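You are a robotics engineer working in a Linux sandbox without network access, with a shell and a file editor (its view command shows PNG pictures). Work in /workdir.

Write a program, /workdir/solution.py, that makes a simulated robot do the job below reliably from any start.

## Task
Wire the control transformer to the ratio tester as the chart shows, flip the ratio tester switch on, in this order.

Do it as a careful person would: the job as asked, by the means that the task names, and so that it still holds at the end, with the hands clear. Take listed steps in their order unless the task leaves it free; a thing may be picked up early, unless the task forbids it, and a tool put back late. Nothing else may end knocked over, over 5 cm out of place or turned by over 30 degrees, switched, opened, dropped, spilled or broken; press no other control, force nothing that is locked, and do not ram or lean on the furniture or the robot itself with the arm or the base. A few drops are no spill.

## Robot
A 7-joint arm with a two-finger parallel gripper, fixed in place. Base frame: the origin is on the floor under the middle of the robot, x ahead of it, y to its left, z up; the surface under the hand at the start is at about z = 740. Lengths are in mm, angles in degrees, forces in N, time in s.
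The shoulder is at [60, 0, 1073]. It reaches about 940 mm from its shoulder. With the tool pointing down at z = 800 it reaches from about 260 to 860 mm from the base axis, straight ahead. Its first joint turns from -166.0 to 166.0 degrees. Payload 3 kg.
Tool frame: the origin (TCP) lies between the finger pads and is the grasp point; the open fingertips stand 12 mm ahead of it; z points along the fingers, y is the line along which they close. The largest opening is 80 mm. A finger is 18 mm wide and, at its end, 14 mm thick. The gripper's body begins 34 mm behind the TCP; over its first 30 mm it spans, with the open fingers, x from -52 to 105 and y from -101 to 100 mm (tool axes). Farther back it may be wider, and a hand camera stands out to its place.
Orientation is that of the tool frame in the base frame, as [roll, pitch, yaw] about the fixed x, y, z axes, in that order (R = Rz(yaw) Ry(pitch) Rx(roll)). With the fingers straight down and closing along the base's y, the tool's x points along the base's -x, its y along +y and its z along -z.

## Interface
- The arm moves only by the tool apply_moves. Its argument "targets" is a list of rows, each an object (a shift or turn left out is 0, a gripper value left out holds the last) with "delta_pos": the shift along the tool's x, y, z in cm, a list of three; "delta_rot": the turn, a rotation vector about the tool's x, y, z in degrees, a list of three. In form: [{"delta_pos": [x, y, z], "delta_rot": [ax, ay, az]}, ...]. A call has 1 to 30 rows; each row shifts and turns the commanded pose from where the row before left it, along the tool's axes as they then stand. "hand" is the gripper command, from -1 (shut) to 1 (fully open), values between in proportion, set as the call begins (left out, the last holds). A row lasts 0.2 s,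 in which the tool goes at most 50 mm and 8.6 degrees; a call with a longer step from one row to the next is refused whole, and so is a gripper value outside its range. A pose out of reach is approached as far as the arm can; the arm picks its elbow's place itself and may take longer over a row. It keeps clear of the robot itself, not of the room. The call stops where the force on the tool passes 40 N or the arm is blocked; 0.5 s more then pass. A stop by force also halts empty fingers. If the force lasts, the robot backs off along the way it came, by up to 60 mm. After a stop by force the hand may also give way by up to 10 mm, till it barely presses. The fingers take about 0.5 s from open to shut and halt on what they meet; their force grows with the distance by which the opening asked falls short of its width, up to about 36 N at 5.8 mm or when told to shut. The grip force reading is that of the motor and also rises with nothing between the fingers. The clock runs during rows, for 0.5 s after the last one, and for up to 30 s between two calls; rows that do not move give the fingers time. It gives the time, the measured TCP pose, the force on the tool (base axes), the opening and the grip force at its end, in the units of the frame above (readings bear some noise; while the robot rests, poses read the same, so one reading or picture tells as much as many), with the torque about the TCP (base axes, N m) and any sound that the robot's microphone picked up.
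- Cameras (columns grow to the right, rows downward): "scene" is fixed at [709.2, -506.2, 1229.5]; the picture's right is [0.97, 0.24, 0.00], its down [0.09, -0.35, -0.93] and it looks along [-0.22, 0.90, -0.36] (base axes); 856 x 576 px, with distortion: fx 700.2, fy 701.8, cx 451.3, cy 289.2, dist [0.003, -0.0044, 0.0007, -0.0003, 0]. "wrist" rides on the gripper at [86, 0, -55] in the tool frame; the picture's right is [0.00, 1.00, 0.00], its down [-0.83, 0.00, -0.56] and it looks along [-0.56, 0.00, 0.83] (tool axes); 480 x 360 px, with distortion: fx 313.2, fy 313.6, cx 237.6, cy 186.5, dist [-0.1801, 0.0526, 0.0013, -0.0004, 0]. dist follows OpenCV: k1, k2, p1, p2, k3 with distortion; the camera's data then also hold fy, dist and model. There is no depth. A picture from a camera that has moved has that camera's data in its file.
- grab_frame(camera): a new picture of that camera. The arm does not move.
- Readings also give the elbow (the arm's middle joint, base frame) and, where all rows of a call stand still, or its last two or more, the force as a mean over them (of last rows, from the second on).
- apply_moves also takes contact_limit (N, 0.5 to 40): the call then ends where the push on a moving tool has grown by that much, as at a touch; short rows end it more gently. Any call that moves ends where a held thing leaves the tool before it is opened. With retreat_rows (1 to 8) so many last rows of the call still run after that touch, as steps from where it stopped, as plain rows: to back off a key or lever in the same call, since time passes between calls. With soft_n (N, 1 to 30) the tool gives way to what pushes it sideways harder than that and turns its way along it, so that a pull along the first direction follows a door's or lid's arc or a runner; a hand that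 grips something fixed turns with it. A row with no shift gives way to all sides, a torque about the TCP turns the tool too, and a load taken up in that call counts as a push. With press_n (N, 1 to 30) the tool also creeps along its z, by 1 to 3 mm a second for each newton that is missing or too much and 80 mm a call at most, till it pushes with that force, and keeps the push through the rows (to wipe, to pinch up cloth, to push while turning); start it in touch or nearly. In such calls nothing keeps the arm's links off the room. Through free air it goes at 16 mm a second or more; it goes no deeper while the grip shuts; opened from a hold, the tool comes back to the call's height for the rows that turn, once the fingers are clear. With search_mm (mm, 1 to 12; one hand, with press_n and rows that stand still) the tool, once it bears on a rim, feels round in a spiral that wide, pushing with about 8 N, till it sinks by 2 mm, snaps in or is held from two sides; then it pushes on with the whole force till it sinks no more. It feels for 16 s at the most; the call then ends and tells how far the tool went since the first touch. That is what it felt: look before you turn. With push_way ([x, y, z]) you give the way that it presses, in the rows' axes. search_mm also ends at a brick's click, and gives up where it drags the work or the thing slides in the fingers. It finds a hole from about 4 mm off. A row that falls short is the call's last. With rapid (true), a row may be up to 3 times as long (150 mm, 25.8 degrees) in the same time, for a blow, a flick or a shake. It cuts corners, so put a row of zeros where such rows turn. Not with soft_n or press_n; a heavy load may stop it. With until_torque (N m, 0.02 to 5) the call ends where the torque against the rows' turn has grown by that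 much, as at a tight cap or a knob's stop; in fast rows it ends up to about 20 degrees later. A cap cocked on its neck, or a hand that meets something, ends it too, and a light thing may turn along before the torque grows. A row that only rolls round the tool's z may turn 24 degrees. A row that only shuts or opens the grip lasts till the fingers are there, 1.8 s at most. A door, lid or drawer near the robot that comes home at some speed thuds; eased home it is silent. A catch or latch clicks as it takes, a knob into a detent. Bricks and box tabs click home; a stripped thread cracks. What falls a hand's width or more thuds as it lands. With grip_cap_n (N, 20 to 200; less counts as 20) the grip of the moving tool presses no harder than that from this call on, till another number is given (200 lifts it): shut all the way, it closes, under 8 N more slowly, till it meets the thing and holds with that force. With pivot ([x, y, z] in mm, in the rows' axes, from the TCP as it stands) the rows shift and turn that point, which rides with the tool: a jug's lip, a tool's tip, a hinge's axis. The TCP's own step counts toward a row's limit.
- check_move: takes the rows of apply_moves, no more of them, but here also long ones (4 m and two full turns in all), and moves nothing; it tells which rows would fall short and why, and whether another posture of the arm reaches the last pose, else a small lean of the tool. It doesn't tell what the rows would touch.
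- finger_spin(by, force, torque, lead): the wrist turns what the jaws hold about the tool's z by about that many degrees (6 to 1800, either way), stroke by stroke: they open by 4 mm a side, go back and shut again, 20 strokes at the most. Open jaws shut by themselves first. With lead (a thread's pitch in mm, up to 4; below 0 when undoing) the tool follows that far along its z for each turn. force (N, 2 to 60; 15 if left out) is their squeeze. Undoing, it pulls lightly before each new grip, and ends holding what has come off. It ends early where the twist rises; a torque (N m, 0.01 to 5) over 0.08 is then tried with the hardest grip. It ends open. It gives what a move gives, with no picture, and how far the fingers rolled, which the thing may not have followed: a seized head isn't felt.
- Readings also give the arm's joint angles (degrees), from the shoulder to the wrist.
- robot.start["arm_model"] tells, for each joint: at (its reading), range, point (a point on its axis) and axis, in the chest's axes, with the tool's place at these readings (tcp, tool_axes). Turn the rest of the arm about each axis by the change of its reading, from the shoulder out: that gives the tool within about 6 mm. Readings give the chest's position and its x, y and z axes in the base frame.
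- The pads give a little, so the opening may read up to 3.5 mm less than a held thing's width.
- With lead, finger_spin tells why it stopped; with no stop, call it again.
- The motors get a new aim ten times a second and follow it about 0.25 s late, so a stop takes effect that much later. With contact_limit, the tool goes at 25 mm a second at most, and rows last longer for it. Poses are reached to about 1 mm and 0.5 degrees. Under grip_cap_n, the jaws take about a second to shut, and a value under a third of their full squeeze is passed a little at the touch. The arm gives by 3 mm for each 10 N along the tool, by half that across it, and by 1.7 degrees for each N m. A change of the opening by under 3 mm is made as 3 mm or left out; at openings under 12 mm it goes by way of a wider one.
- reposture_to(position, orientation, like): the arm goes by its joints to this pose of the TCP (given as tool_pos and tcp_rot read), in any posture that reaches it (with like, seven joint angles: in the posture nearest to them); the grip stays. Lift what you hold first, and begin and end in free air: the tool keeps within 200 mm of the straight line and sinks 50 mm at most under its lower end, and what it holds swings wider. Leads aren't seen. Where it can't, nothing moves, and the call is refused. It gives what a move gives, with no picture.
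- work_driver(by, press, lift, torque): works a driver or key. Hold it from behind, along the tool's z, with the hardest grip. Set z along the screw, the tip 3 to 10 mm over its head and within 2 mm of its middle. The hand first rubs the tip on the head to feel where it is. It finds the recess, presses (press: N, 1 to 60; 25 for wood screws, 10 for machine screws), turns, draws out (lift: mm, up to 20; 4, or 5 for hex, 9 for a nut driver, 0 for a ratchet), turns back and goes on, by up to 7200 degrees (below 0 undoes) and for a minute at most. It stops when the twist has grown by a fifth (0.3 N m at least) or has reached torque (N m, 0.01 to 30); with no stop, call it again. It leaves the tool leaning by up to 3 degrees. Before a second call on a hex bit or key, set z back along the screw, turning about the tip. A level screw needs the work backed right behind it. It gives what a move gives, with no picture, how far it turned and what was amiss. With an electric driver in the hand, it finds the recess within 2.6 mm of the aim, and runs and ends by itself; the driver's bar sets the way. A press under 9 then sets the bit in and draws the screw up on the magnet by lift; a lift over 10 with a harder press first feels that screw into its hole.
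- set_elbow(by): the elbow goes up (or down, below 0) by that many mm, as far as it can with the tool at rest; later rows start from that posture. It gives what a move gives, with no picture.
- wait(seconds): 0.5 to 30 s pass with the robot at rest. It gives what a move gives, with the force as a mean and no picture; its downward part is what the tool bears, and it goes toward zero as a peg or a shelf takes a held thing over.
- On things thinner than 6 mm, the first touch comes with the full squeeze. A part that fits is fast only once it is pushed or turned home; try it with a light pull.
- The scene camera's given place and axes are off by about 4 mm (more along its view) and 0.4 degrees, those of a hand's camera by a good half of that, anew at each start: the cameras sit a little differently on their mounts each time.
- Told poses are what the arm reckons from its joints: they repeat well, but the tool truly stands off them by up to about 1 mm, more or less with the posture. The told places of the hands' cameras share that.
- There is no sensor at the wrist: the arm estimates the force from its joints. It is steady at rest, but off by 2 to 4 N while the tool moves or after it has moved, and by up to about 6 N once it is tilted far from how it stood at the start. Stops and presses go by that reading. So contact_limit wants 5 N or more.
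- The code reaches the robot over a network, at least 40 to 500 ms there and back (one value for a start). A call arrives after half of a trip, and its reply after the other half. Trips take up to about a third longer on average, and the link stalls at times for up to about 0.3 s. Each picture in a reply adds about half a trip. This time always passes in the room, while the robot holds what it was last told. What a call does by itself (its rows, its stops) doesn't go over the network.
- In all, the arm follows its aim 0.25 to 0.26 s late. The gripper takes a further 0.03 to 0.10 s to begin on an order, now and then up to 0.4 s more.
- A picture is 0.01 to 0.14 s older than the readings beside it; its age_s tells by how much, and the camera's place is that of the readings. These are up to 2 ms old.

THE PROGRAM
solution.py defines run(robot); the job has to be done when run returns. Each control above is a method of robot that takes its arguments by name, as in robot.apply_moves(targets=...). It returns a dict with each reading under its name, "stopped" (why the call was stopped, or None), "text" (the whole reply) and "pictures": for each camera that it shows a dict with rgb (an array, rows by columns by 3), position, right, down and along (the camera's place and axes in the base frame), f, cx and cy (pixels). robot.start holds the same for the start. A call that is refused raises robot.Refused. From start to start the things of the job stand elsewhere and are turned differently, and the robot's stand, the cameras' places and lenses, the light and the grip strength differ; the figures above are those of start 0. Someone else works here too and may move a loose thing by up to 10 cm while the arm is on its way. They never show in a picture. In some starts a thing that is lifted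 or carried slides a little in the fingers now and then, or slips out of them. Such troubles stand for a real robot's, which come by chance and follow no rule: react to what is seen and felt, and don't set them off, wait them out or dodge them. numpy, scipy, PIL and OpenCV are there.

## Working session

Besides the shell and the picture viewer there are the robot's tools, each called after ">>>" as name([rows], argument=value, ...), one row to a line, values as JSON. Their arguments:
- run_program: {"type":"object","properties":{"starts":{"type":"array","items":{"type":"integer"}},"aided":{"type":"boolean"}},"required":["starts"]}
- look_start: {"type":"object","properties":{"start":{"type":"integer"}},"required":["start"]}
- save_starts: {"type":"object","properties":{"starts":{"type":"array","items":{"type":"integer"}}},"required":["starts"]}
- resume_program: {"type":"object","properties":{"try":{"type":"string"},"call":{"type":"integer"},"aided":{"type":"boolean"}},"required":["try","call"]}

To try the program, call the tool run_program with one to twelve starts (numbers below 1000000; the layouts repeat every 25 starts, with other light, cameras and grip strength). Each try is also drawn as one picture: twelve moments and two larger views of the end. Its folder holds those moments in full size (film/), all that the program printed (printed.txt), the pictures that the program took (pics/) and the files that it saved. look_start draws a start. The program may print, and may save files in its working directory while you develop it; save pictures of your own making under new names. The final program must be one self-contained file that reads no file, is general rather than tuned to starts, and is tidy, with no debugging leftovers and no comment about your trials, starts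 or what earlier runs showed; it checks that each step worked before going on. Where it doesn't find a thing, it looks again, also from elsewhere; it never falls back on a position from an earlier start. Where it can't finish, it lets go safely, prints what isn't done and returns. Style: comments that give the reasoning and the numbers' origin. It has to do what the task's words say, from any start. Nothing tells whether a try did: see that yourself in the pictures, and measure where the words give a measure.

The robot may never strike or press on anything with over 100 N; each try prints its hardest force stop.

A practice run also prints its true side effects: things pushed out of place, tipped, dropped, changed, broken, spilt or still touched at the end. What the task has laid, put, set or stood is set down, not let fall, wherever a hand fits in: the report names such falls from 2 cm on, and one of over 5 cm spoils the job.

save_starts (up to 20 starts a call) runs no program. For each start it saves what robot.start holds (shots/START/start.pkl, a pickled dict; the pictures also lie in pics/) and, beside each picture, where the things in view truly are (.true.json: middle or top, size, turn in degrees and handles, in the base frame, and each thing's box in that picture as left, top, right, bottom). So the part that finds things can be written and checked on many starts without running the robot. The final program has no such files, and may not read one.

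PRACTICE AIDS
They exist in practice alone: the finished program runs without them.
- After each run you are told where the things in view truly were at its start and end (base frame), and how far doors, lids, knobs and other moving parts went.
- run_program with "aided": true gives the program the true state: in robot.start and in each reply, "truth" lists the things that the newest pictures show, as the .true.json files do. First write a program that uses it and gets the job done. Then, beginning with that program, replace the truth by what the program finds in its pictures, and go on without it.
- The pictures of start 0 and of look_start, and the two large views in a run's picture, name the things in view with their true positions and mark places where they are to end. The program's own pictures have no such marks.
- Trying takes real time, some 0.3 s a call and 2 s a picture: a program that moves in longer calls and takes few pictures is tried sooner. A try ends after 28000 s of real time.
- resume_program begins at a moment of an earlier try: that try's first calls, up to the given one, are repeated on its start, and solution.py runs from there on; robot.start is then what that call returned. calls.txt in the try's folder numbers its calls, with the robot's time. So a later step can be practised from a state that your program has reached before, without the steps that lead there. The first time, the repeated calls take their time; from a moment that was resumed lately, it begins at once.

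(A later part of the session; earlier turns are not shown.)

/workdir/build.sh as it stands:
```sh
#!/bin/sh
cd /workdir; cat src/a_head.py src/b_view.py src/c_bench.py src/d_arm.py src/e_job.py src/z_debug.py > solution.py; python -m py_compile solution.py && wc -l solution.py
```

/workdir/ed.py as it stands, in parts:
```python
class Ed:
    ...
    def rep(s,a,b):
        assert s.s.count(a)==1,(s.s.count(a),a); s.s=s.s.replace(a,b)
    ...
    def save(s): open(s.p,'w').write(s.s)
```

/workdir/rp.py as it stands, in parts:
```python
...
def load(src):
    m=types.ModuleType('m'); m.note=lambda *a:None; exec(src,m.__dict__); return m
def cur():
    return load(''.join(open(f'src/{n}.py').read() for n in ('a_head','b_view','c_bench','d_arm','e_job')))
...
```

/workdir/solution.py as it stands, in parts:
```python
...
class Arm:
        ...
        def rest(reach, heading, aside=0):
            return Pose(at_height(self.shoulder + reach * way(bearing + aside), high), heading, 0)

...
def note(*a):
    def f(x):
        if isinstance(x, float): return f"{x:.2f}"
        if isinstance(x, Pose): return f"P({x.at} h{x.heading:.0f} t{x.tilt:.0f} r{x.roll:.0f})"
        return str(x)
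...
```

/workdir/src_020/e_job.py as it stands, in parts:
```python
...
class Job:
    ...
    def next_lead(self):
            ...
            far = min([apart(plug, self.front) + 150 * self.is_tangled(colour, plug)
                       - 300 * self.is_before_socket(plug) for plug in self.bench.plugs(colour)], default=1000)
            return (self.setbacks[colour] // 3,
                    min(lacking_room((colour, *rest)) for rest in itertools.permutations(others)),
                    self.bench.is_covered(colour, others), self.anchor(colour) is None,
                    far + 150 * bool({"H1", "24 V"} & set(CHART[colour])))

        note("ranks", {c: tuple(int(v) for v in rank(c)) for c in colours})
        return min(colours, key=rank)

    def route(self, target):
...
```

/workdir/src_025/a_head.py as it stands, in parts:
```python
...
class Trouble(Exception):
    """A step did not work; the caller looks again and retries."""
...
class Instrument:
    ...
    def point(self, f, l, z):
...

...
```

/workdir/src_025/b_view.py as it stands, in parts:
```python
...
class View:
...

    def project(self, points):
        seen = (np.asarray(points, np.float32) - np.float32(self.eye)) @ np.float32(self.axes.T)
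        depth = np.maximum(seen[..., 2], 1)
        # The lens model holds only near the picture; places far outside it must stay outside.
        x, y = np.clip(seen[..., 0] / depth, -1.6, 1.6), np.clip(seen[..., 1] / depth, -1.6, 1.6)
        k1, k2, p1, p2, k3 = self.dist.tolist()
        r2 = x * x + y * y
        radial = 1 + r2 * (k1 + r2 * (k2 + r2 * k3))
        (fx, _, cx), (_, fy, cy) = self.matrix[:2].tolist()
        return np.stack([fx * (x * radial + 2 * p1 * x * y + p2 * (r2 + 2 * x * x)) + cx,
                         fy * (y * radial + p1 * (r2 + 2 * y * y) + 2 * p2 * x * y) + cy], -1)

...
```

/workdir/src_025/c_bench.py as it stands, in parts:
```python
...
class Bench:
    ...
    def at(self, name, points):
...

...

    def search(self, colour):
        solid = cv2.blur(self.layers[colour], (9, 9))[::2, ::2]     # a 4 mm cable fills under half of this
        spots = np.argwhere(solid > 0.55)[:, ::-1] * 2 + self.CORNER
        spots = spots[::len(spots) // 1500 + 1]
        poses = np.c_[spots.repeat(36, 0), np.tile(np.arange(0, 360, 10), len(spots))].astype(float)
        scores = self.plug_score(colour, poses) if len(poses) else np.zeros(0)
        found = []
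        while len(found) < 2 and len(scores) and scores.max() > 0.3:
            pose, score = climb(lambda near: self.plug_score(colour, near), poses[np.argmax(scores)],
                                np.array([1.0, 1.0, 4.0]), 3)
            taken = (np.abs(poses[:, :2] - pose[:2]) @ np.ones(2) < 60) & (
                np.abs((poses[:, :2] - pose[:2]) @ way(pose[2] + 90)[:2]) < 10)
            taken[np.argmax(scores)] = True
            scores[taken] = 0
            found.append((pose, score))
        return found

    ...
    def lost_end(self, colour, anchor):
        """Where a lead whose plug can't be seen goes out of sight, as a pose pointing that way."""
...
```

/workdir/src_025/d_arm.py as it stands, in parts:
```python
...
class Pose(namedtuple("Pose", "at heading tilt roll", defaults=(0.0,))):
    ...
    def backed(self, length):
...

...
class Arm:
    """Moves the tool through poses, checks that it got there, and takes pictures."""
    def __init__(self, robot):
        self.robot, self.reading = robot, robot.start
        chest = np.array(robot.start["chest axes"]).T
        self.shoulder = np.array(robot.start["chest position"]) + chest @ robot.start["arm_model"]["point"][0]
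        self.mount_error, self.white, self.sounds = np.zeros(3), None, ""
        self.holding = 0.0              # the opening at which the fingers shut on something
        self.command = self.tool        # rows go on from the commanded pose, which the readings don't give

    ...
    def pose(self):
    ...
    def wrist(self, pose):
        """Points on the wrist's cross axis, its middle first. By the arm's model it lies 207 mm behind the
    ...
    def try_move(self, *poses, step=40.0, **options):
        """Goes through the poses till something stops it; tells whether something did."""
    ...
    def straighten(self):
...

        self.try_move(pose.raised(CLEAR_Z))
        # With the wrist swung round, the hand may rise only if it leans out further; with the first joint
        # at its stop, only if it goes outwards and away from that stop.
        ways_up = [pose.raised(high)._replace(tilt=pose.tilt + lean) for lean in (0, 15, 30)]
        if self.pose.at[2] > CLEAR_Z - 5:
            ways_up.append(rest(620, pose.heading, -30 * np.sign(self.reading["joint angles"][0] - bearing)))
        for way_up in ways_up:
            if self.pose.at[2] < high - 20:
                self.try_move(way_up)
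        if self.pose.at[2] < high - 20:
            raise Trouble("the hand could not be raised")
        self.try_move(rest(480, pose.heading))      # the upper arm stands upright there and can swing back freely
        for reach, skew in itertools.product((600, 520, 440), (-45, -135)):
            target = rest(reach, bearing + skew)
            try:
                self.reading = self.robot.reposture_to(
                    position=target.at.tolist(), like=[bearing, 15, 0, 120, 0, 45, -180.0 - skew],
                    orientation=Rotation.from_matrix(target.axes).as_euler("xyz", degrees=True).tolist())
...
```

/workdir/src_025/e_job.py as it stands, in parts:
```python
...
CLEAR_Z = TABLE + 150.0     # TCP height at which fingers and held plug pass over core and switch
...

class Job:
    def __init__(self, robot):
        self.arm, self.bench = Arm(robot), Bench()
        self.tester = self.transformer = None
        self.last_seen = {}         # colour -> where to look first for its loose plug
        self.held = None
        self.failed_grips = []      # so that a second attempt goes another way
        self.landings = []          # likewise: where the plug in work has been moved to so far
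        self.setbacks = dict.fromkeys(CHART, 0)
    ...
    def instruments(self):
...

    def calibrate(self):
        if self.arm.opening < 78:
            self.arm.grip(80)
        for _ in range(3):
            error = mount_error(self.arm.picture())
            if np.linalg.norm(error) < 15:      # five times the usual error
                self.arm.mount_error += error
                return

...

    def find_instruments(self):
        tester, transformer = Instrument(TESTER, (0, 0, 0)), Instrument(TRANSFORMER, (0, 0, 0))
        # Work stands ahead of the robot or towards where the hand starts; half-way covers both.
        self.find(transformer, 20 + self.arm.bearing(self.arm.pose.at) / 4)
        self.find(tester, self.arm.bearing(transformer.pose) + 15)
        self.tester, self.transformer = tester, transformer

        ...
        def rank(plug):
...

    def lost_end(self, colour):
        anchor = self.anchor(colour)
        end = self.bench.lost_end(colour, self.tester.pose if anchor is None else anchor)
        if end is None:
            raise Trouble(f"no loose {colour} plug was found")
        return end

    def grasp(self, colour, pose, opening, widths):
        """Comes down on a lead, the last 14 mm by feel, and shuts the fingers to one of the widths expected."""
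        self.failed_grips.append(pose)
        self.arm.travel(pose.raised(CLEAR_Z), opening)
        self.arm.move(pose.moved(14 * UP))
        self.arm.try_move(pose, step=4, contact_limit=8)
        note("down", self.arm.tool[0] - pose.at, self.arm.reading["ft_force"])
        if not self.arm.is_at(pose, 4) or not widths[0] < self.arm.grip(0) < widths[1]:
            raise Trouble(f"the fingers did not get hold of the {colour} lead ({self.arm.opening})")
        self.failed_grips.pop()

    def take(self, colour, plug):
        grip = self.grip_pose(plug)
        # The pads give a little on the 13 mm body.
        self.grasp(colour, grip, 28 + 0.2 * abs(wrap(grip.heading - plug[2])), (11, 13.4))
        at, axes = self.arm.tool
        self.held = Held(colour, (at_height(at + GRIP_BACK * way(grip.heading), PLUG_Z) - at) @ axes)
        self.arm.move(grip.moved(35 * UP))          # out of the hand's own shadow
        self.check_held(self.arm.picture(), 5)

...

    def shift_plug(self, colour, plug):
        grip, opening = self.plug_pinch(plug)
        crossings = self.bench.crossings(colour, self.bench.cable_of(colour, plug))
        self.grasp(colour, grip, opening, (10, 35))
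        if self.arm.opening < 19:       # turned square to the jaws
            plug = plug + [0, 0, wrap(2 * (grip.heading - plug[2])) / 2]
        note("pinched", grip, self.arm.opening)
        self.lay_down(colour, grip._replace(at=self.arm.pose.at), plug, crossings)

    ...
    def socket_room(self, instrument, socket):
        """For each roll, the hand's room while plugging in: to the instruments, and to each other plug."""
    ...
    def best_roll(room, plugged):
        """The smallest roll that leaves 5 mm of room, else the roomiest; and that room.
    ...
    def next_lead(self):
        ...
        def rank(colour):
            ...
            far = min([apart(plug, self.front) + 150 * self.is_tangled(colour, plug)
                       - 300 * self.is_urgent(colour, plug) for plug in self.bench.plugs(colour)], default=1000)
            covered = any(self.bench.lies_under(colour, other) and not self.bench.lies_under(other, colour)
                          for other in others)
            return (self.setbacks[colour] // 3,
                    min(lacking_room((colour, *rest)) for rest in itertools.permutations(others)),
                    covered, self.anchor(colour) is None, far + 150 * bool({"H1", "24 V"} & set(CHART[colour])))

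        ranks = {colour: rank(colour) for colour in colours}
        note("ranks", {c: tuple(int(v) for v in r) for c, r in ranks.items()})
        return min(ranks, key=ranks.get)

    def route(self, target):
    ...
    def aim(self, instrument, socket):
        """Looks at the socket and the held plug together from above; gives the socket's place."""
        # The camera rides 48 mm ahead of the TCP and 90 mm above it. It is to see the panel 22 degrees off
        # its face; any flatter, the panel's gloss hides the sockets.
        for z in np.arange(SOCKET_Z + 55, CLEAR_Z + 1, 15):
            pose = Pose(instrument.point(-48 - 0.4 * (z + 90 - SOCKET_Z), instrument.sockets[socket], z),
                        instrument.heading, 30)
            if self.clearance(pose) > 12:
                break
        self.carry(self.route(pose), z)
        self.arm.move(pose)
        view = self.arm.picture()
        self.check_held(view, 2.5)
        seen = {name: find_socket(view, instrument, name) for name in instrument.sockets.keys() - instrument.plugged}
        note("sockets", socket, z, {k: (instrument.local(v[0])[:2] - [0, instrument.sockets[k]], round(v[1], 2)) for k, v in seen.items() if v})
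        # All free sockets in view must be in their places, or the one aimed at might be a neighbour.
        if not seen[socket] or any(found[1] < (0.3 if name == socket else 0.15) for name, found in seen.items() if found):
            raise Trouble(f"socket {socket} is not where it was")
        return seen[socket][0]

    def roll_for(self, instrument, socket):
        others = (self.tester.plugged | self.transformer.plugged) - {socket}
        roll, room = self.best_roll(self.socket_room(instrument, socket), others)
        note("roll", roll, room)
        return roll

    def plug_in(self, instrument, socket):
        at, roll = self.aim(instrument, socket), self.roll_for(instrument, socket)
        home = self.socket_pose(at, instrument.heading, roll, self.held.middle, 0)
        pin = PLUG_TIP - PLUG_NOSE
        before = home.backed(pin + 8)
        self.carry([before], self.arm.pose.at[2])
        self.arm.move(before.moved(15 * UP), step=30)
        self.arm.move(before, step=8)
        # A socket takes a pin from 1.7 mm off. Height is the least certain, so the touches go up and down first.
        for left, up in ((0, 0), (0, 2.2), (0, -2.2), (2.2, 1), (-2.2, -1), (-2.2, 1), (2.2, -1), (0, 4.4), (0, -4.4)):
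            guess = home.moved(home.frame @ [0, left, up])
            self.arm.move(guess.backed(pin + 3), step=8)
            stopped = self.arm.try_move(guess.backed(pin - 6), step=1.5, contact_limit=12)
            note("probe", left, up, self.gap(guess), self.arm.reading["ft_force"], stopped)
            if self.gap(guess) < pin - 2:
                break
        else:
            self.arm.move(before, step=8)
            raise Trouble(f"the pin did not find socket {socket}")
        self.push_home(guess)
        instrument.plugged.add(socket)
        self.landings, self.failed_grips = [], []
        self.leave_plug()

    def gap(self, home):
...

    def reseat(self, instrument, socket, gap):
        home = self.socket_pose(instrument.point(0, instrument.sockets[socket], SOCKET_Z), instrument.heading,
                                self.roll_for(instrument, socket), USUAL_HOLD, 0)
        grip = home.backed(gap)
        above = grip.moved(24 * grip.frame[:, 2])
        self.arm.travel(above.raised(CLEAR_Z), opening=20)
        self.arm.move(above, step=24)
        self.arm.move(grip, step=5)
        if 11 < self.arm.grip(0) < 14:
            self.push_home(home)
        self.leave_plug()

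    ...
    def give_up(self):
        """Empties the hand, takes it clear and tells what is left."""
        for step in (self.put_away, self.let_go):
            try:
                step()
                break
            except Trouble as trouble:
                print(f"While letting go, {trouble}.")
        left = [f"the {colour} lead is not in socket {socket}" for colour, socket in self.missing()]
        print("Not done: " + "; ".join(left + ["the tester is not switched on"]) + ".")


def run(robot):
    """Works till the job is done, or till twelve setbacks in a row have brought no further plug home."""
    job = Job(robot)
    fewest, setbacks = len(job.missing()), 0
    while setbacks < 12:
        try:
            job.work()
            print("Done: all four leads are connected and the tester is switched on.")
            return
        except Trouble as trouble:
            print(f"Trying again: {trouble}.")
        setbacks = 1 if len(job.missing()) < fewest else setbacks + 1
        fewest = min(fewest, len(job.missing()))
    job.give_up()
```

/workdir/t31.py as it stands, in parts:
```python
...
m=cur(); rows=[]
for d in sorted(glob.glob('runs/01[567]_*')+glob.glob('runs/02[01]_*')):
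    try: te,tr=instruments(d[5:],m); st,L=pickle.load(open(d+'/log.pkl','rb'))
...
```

View /workdir/v/p.png

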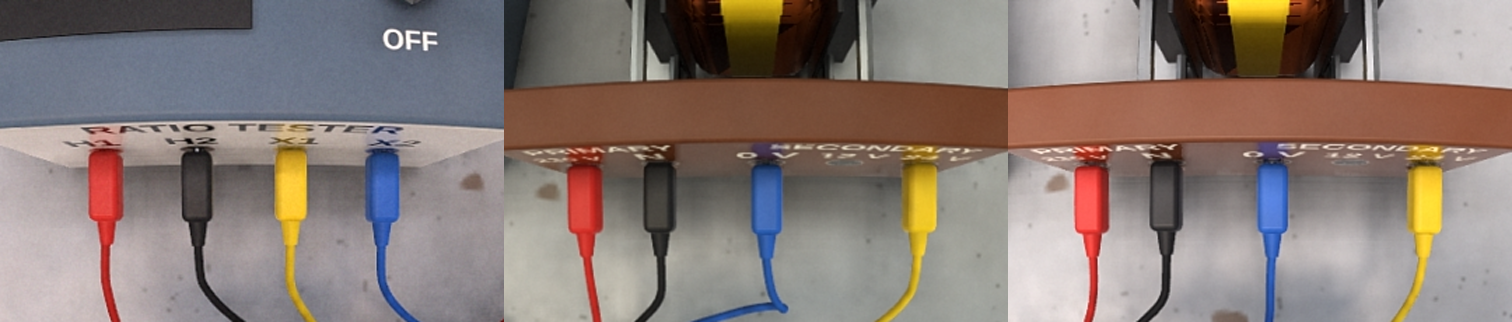

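```bash
cd /workdir && python - <<'E'
from t28 import *
import glob,collections
m=cur()
for d in sorted(glob.glob('runs/02[156]_*')):
    st,L=pickle.load(open(d+'/log.pkl','rb'))
    class R: start=st
    a=m.Arm(R); rd=st; streak=0; skips=0; near=[]
    for i,(n,kw,o) in enumerate(L,1):
        if n=='check_move' and 'every row is in reach' not in o.get('text',''):
            streak+=1; skips+= streak==5
        else: streak=0
        if n=='grab_frame' and rd['width']>70:
            a.reading=rd; w=np.linalg.norm(a.wrist(a.pose)[0]-a.shoulder)
            if w<250: near.append((round(w),int(rd['tool_pos'][2])))
        elif 'tool_pos' in o: rd=o
    if skips or near: print(d,int(d.split('start')[1])%25,'streaks',skips,collections.Counter(near).most_common(4))
E
grep -n "TROUBLE\|INJECT\|fetch\|lay down\|pull\|unconf" runs/026_start145/notes.txt | cut -d: -f2- | sed 's/the commanded pose now lies on the row.s line, as far along as the tool got//; s/the force on the tool changed by as much as was asked; //; s/the fingers did not get hold of/nohold/' | cut -c1-150 | sed -n '18,75p'
```

```text
runs/021_start123 23 streaks 0 [((228, 890), 1), ((195, 1029), 1), ((215, 889), 1), ((201, 1029), 1)]
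runs/021_start76 1 streaks 0 [((249, 1030), 3), ((249, 1029), 3), ((249, 1031), 2), ((248, 1029), 1)]
runs/021_start78 3 streaks 0 [((221, 1029), 3), ((220, 1028), 2), ((220, 1029), 1), ((221, 1030), 1)]
runs/021_start79 4 streaks 0 [((217, 1030), 3), ((217, 1029), 2), ((218, 1030), 1), ((218, 1029), 1)]
runs/021_start80 5 streaks 0 [((215, 1029), 3), ((215, 1028), 1), ((217, 1030), 1), ((216, 1030), 1)]
runs/021_start83 8 streaks 8 []
runs/025_start148 23 streaks 0 [((231, 889), 1)]
runs/026_start126 1 streaks 1 [((247, 1029), 6), ((249, 1030), 5), ((246, 1030), 4), ((248, 1030), 3)]
runs/026_start130 5 streaks 1 [((216, 1029), 5), ((217, 1029), 5), ((216, 1030), 3), ((217, 1030), 1)]
runs/026_start137 12 streaks 0 [((206, 1030), 1)]
runs/026_start141 16 streaks 0 [((242, 890), 1)]
runs/026_start145 20 streaks 0 [((248, 1029), 1), ((245, 1030), 1)]
[365|522s] TROUBLE the lead has slipped out of the fingers send<try_move<move<carry [310 445 845] [  74   20  -20  130 -121   -1  -46] [0.6, 1.6, -0.1
[396|562s] fetch black [157.8 743.2  93. ] 0.92 0
[403|569s] INJECT belief [ 20.4  32.  -11.1]
[406|597s] TROUBLE socket N is not where it was aim<_aim2<plug_in<connect [507 403 845] [  64   28  -21  133   -4   -8 -156] [0.7, 0.7, -0.6]
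[408|597s] lay down [499.5 308.8  28.7]
[442|653s] fetch yellow [854.5 236.2  53. ] 0.94 0
[491|731s] fetch yellow [891.8 205.2  27. ] 0.94 0
[533|807s] fetch black [504. 310.   0.] 0.90 1
[540|817s] lay down [457.3 237.9  -0. ]
[558|857s] fetch black [488. 241. 341.] 0.97 0
[566|870s] INJECT slip N P([516.6 344.4 845.6] h40 t30 r0)
[569|874s] TROUBLE the lead has slipped out of the fingers send<try_move<move<carry [516 344 845] [  21   27    4  121 -106   -5  -86] [0.0, 2.4, 0.4]
[608|930s] fetch blue [322.2 486.5 101. ] 0.76 2
[612|930s] pull P([352.9 394.  752.3] h631 t0 r0) P([231.6 305.8 752.3] h583 t0 r0) [306.5 368.3  49. ]
[616|940s] TROUBLE nohold the blue lead (0.0) grasp<pull_out<fetch<connect [352 393 756] [ 59  28  -4 136   8  15 -44] [-1.4, 1.6, 1.7]
[646|988s] unconfirmed blue [325.5 479.8 116. ]
[662|1003s] unconfirmed blue [324.5 479.8 116. ]
[666|1003s] pull P([367.3 392.  755. ] h651 t-25 r0) P([238.7 314.8 755. ] h603 t-25 r0) [318.1 371.1  46. ]
[669|1011s] TROUBLE nohold the blue lead (18.0) grasp<pull_out<fetch<connect [367 393 759] [  43   29    9  132   73   17 -131] [-1.7, 3.6, 3.4]
[699|1056s] unconfirmed blue [324.5 479.8 117. ]
[715|1072s] unconfirmed blue [325.5 477.  116. ]
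[719|1072s] pull P([360.5 405.1 754.2] h456 t15 r0) P([247.3 306.7 754.2] h408 t15 r0) [305.5 361.5  47.6]
[722|1080s] TROUBLE nohold the blue lead (17.6) grasp<pull_out<fetch<connect [362 406 758] [   5   40   34  133  -60    8 -184] [-0.4, 0.5, 3.4]
[751|1128s] fetch black [512.  375.2  55. ] 0.82 0
[827|1236s] unconfirmed black [350.2 462.5  85. ]
[858|1276s] unconfirmed black [351.2 462.5  85. ]
[862|1276s] pull P([362.3 402.9 754.2] h455 t15 r0) P([270.4 325.7 754.2] h407 t15 r0) [315.6 367.7  46.8]
[865|1284s] TROUBLE nohold the black lead (18.0) grasp<pull_out<fetch<connect [363 403 761] [   7   38   32  134  -59    7 -184] [-1.4, 1.4, 3.5]
[920|1365s] unconfirmed black [354.2 462.8 102. ]
[968|1426s] unconfirmed black [364.2 336.2 249. ]
[1019|1498s] unconfirmed black [364.2 334.2 248. ]
[1023|1498s] pull P([371.6 410.4 754.2] h798 t15 r0) P([191.9 400.9 754.2] h846 t15 r0) [270.7 403.7  -0.1]
[1026|1506s] TROUBLE nohold the black lead (18.0) grasp<pull_out<fetch<connect [372 410 758] [  29   33   15  136  -32   -1 -184] [0.0, 2.1, 1.6]
[1060|1563s] unconfirmed black [346.  476.2 126. ]
[1106|1623s] fetch black [346. 464. 127.] 0.53 2
[1110|1623s] pull P([383.9 378.9 752.3] h612 t0 r0) P([237.2 347.8 752.3] h576 t0 r0) [330.4 375.6  28.3]
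[1113|1632s] TROUBLE nohold the black lead (17.6) grasp<pull_out<fetch<connect [384 380 756] [ 57  29  -6 134  10  15 -30] [-1.9, 1.6, 0.8]
[1180|1715s] pull P([418.9 404.9 755. ] h1005 t-25 r0) P([237.1 299.9 755. ] h945 t-25 r0) [320.9 350.1  33.4]
[1197|1760s] TROUBLE the hand could not be raised straighten<unwind<look<look_for [288 251 870] [ 163    4 -108  153  162   -3 -151] [-1.0, 1.6, -0.5]
[1230|1815s] fetch black [327.2 362.5  96. ] 0.97 0
[1277|1885s] unconfirmed blue [326.2 479.5 119. ]
[1290|1899s] fetch blue [326.2 476.8 120. ] 0.70 2
[1294|1899s] pull P([367.5 408.4 754.2] h450 t15 r0) P([269.2 339.6 754.2] h402 t15 r0) [328.2 392.3  54.3]
[1297|1907s] TROUBLE nohold the blue lead (18.4) grasp<pull_out<fetch<connect [368 409 758] [  13   37   27  134  -52    4 -183] [-1.3, 4.4, 3.9]
[1328|1960s] unconfirmed blue [326.5 479.2 119. ]
[1341|1974s] fetch blue [326.  477.5 119. ] 0.70 2
[1345|1974s] pull P([367.4 409.2 755. ] h639 t-25 r0) P([257.8 360.4 755. ] h579 t-25 r0) [324.1 402.6  48. ]
[1349|1983s] TROUBLE nohold the blue lead (0.0) grasp<pull_out<fetch<connect [368 409 758] [  46   30    9  130   84   12 -127] [-2.8, 4.9, 5.1]
[1376|2022s] fetch blue [325.8 482.5 108. ] 0.70 1
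[1383|2032s] lay down [287.  435.4  72.5]
[1411|2086s] fetch blue [284.8 440.  117. ] 0.98 0
```

```bash
cd /workdir && python - <<'E'
from ed import Ed
e=Ed('d_arm.py')
e.rep('''        if self.pose.at[2] < high - 20:
            raise Trouble("the hand could not be raised")
''','''        # A hand that stays stuck is folded up near the robot, away from the instruments: less height will do.
        if self.pose.at[2] < (CLEAR_Z - 5 if self.stuck else CLEAR_Z + 50):
            self.stuck = True
            raise Trouble("the hand could not be raised")
        self.stuck = False
''')
e.rep('''        self.command = self.tool        # rows go on''','''        self.stuck = False              # whether the last attempt to raise the hand has failed
        self.command = self.tool        # rows go on''')
e.save()
e=Ed('e_job.py')
e.rep('till twelve setbacks in a row','till twenty setbacks in a row')
e.rep('while setbacks < 12:','while setbacks < 20:')
e.rep(''' lead ({self.arm.opening})")''',''' lead")''')
e.save()
E
./build.sh
python - <<'E'
from t28 import *
import glob
m=cur(); ims={}
for d in sorted(glob.glob('runs/01[567]_*')+glob.glob('runs/02[0156]_*')):
    try: te,tr=instruments(d[5:],m); st,L=pickle.load(open(d+'/log.pkl','rb'))
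    except Exception: continue
    n=int(d.split('start')[1]); p=st['pictures']['scene']
    A=np.array([p['right'],p['down'],p['along']]); c=A@(te.point(350,-135,900)-np.array(p['position']))
    u,v=p['f']*c[0]/c[2]+p['cx'],p['f']*c[1]/c[2]+p['cy']; h=p['f']*260/c[2]; s=105/h
    im=cv2.warpAffine(p['rgb'][...,::-1],np.float32([[s,0,105-s*u],[0,s,85-s*v]]),(210,170),flags=cv2.INTER_CUBIC)
    cv2.putText(im,str(n),(2,14),0,0.5,(0,0,255),2); ims[n%25]=im
ims=[ims[k] for k in sorted(ims)]; print(len(ims)); ims+=[ims[0]*0]*(-len(ims)%7)
cv2.imwrite('v/p.png',np.vstack([np.hstack(ims[i:i+7]) for i in range(0,len(ims),7)]))
E
```

```text
1670 solution.py
25
```

View /workdir/v/p.png

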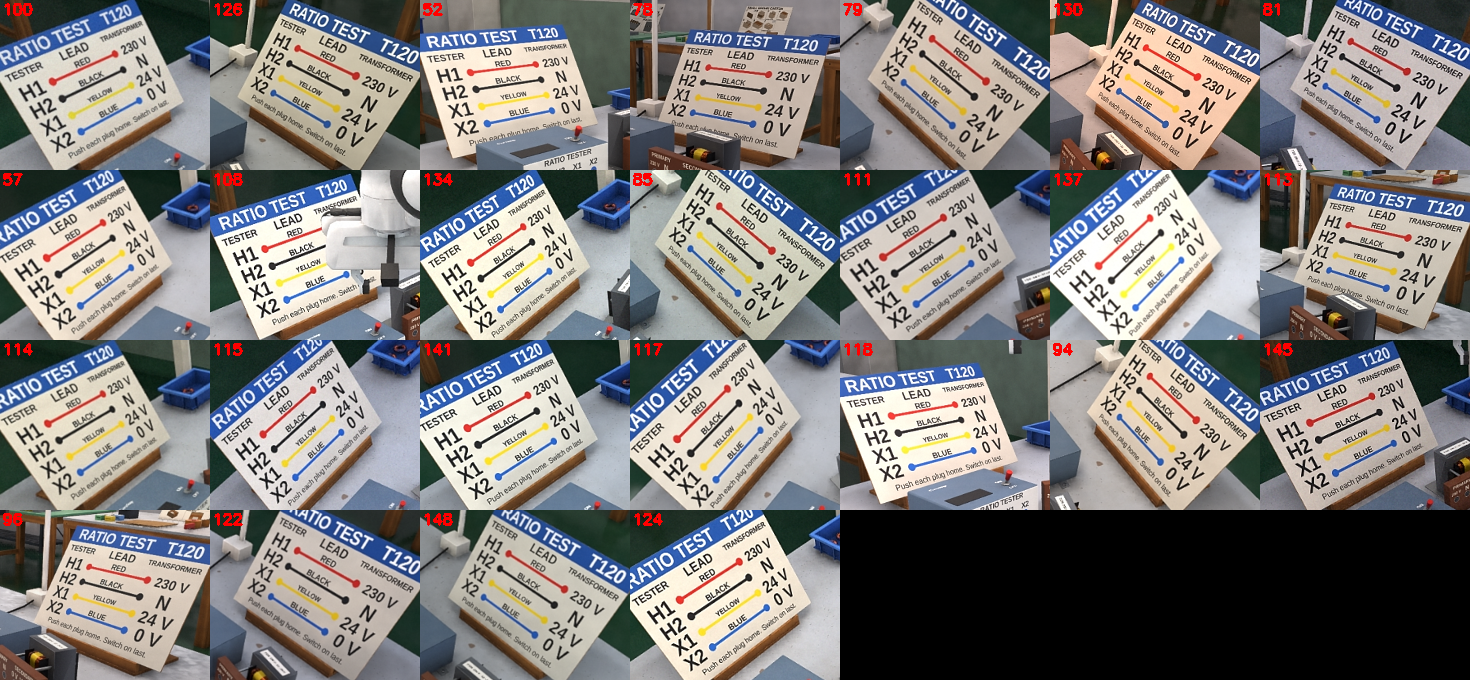

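```bash
cd /workdir && python - <<'E'
from ed import Ed
e=Ed('e_job.py')
e.rep('''            stopped = self.arm.try_move(guess.backed(pin - 6), step=1.5, contact_limit=12)
            note("probe", left, up, self.gap(guess), self.arm.reading["ft_force"], stopped)''','''            self.arm.try_move(guess.backed(pin - 6), step=1.5, contact_limit=12)
            note("probe", left, up, self.gap(guess), self.arm.reading["ft_force"])''')
e.rep('''        ranks = {colour: rank(colour) for colour in colours}
        note("ranks", {c: tuple(int(v) for v in r) for c, r in ranks.items()})
        return min(ranks, key=ranks.get)
''','''        return min(colours, key=rank)
''')
e.rep('''        roll, room = self.best_roll(self.socket_room(instrument, socket), others)
        note("roll", roll, room)
        return roll
''','''        return self.best_roll(self.socket_room(instrument, socket), others)[0]
''')
e.rep('''        if not seen[socket] or any(found[1] < (0.3 if name == socket else 0.15) for name, found in seen.items() if found):
''','''        if not seen[socket] or seen[socket][1] < 0.3 or any(found[1] < 0.15 for found in seen.values() if found):
''')
e.save()
E
cat > final.sh <<'E'
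#!/bin/sh
cd /workdir; cat src/a_head.py src/b_view.py src/c_bench.py src/d_arm.py src/e_job.py | grep -v '^ *note(' > solution.py; python -m py_compile solution.py && wc -l solution.py
E
chmod +x final.sh; ./final.sh; awk 'length>120{print FILENAME": "FNR": "length": "$0}' solution.py; python -m pyflakes solution.py 2>&1 | head; grep -n "note\|print\|open(\|truth\|pickle" solution.py; python - <<'E'
import ast,re,collections
src=open('solution.py').read(); t=ast.parse(src)
names=[n.name for n in ast.walk(t) if isinstance(n,(ast.FunctionDef,ast.ClassDef))]+[x.id for n in t.body if isinstance(n,ast.Assign) for x in n.targets if isinstance(x,ast.Name)]
print('unused:',[n for n in names if len(re.findall(r'\b'+n+r'\b',src))<2])
for f in ast.walk(t):
    if isinstance(f,ast.FunctionDef):
        st={n.id for n in ast.walk(f) if isinstance(n,ast.Name) and isinstance(n.ctx,ast.Store)}|{a.arg for a in f.args.args}
        ld={n.id for n in ast.walk(f) if isinstance(n,ast.Name) and isinstance(n.ctx,ast.Load)}
        u=st-ld-{'_','self'}
        if u: print(f.name,u)
attrs=collections.Counter(n.attr for n in ast.walk(t) if isinstance(n,ast.Attribute) and isinstance(n.ctx,ast.Load))
print('attrs never read:',{n.attr for n in ast.walk(t) if isinstance(n,ast.Attribute) and isinstance(n.ctx,ast.Store) and not attrs[n.attr]})
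print('no docstring:',[f.name for f in ast.walk(t) if isinstance(f,(ast.FunctionDef,ast.ClassDef)) and not ast.get_docstring(f) and (f.end_lineno-f.lineno)>4])
E
```

```text
1609 solution.py
python3.13: No module named pyflakes
1591:                print(f"While letting go, {trouble}.")
1593:        print("Not done: " + "; ".join(left + ["the tester is not switched on"]) + ".")
1603:            print("Done: all four leads are connected and the tester is switched on.")
1606:            print(f"Trying again: {trouble}.")
unused: ['run']
attrs never read: set()
no docstring: ['Job', '__init__', 'project', 'search', '__init__', 'pose', '__init__', 'calibrate', 'find_instruments', 'lost_end', 'take', 'shift_plug', 'plug_in', 'reseat', 'lacking_room', 'rank']
```

```bash
cd /workdir && python - <<'E'
from ed import Ed
e=Ed('e_job.py')
def doc(head,text):
    e.rep(head+'\n',head+'\n'+' '*(len(head)-len(head.lstrip())+4)+'"""'+text+'"""\n'+('\n' if head.startswith('class') else ''))
doc('class Job:','What is known of the work so far, and the steps that do the rest.')
doc('    def calibrate(self):','Measures how the wrist camera sits on its mount; a socket forgives less than that error.')
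doc('    def find_instruments(self):','Seeks the transformer from between straight ahead and the hand\'s bearing, then the tester beside it.')
e.rep('        # Work stands ahead of the robot or towards where the hand starts; half-way covers both.\n','')
doc('    def lost_end(self, colour):','Where to pull a lead out whose plug can\'t be seen.')
doc('    def take(self, colour, plug):','Grips a lying plug as its socket needs it, lifts it a little and checks how it sits.')
doc('    def shift_plug(self, colour, plug):','Lifts a plug that can\'t be taken as it lies, and lays it down where it can.')
doc('    def plug_in(self, instrument, socket):','Lines the held plug up on its socket, feels for the hole, pushes the plug home and lets go.')
doc('    def reseat(self, instrument, socket, gap):','Grips a plug that stands out of its socket and pushes it home.')
e.rep('''        for step in (self.put_away, self.let_go):
            try:''','''        steps = (self.put_away, self.let_go) if self.tester else ()     # till it is found, the hand only looks
        for step in steps:
            try:''')
e.save()
e=Ed('c_bench.py')
doc('    def search(self, colour):','The two best poses for a plug and their scores, from all headings wherever the colour is solid.')
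e.save()
e=Ed('b_view.py')
doc('    def project(self, points):','Column and row of points in the picture, by OpenCV\'s lens model.')
e.save()
E
./final.sh; awk 'length>120{print FNR": "length}' solution.py; grep -n -i "trial\|start [0-9]\|starts\|earlier run\|practice\|debug\|TODO" solution.py | cut -c1-150; head -c 600 runs/025_start100/calls.txt; grep -c leant runs/021_start75/calls.txt; cp -r src src_027; cp solution.py final_027.py
```

```text
1620 solution.py
948:        trial = Instrument(instrument.model, pose)
949:        free = [socket for socket in trial.sockets if socket not in instrument.plugged]
950:        found = {socket: find_socket(view, trial, socket) for socket in free}
951:        seen = [(trial.sockets[socket], trial.local(one[0])) for socket, one in found.items() if one and one[1] > 0.3]
957:            pose = [*trial.point(offset, np.median(points[:, 1] - ls), 0)[:2], pose[2] - np.degrees(slope)]
1 0.1 s grab_frame
2 2.0 s apply_moves
3 2.2 s grab_frame
4 4.7 s apply_moves
5 4.8 s grab_frame
6 7.4 s apply_moves
7 7.5 s grab_frame
8 10.2 s apply_moves
9 10.3 s grab_frame
10 10.6 s check_move
11 17.2 s apply_moves
12 18.2 s apply_moves
13 18.5 s grab_frame
14 19.1 s check_move
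15 21.4 s apply_moves
16 21.5 s grab_frame
17 22.1 s check_move
18 24.1 s apply_moves
19 24.3 s grab_frame
20 24.9 s check_move
21 27.2 s apply_moves
22 27.3 s grab_frame
23 28.4 s check_move
24 28.6 s check_move
25 28.7 s check_move
26 28.9 s check_move
27 29.0 s check_move
28 29.1 s check_move
29 29.3 s check_mov0
```

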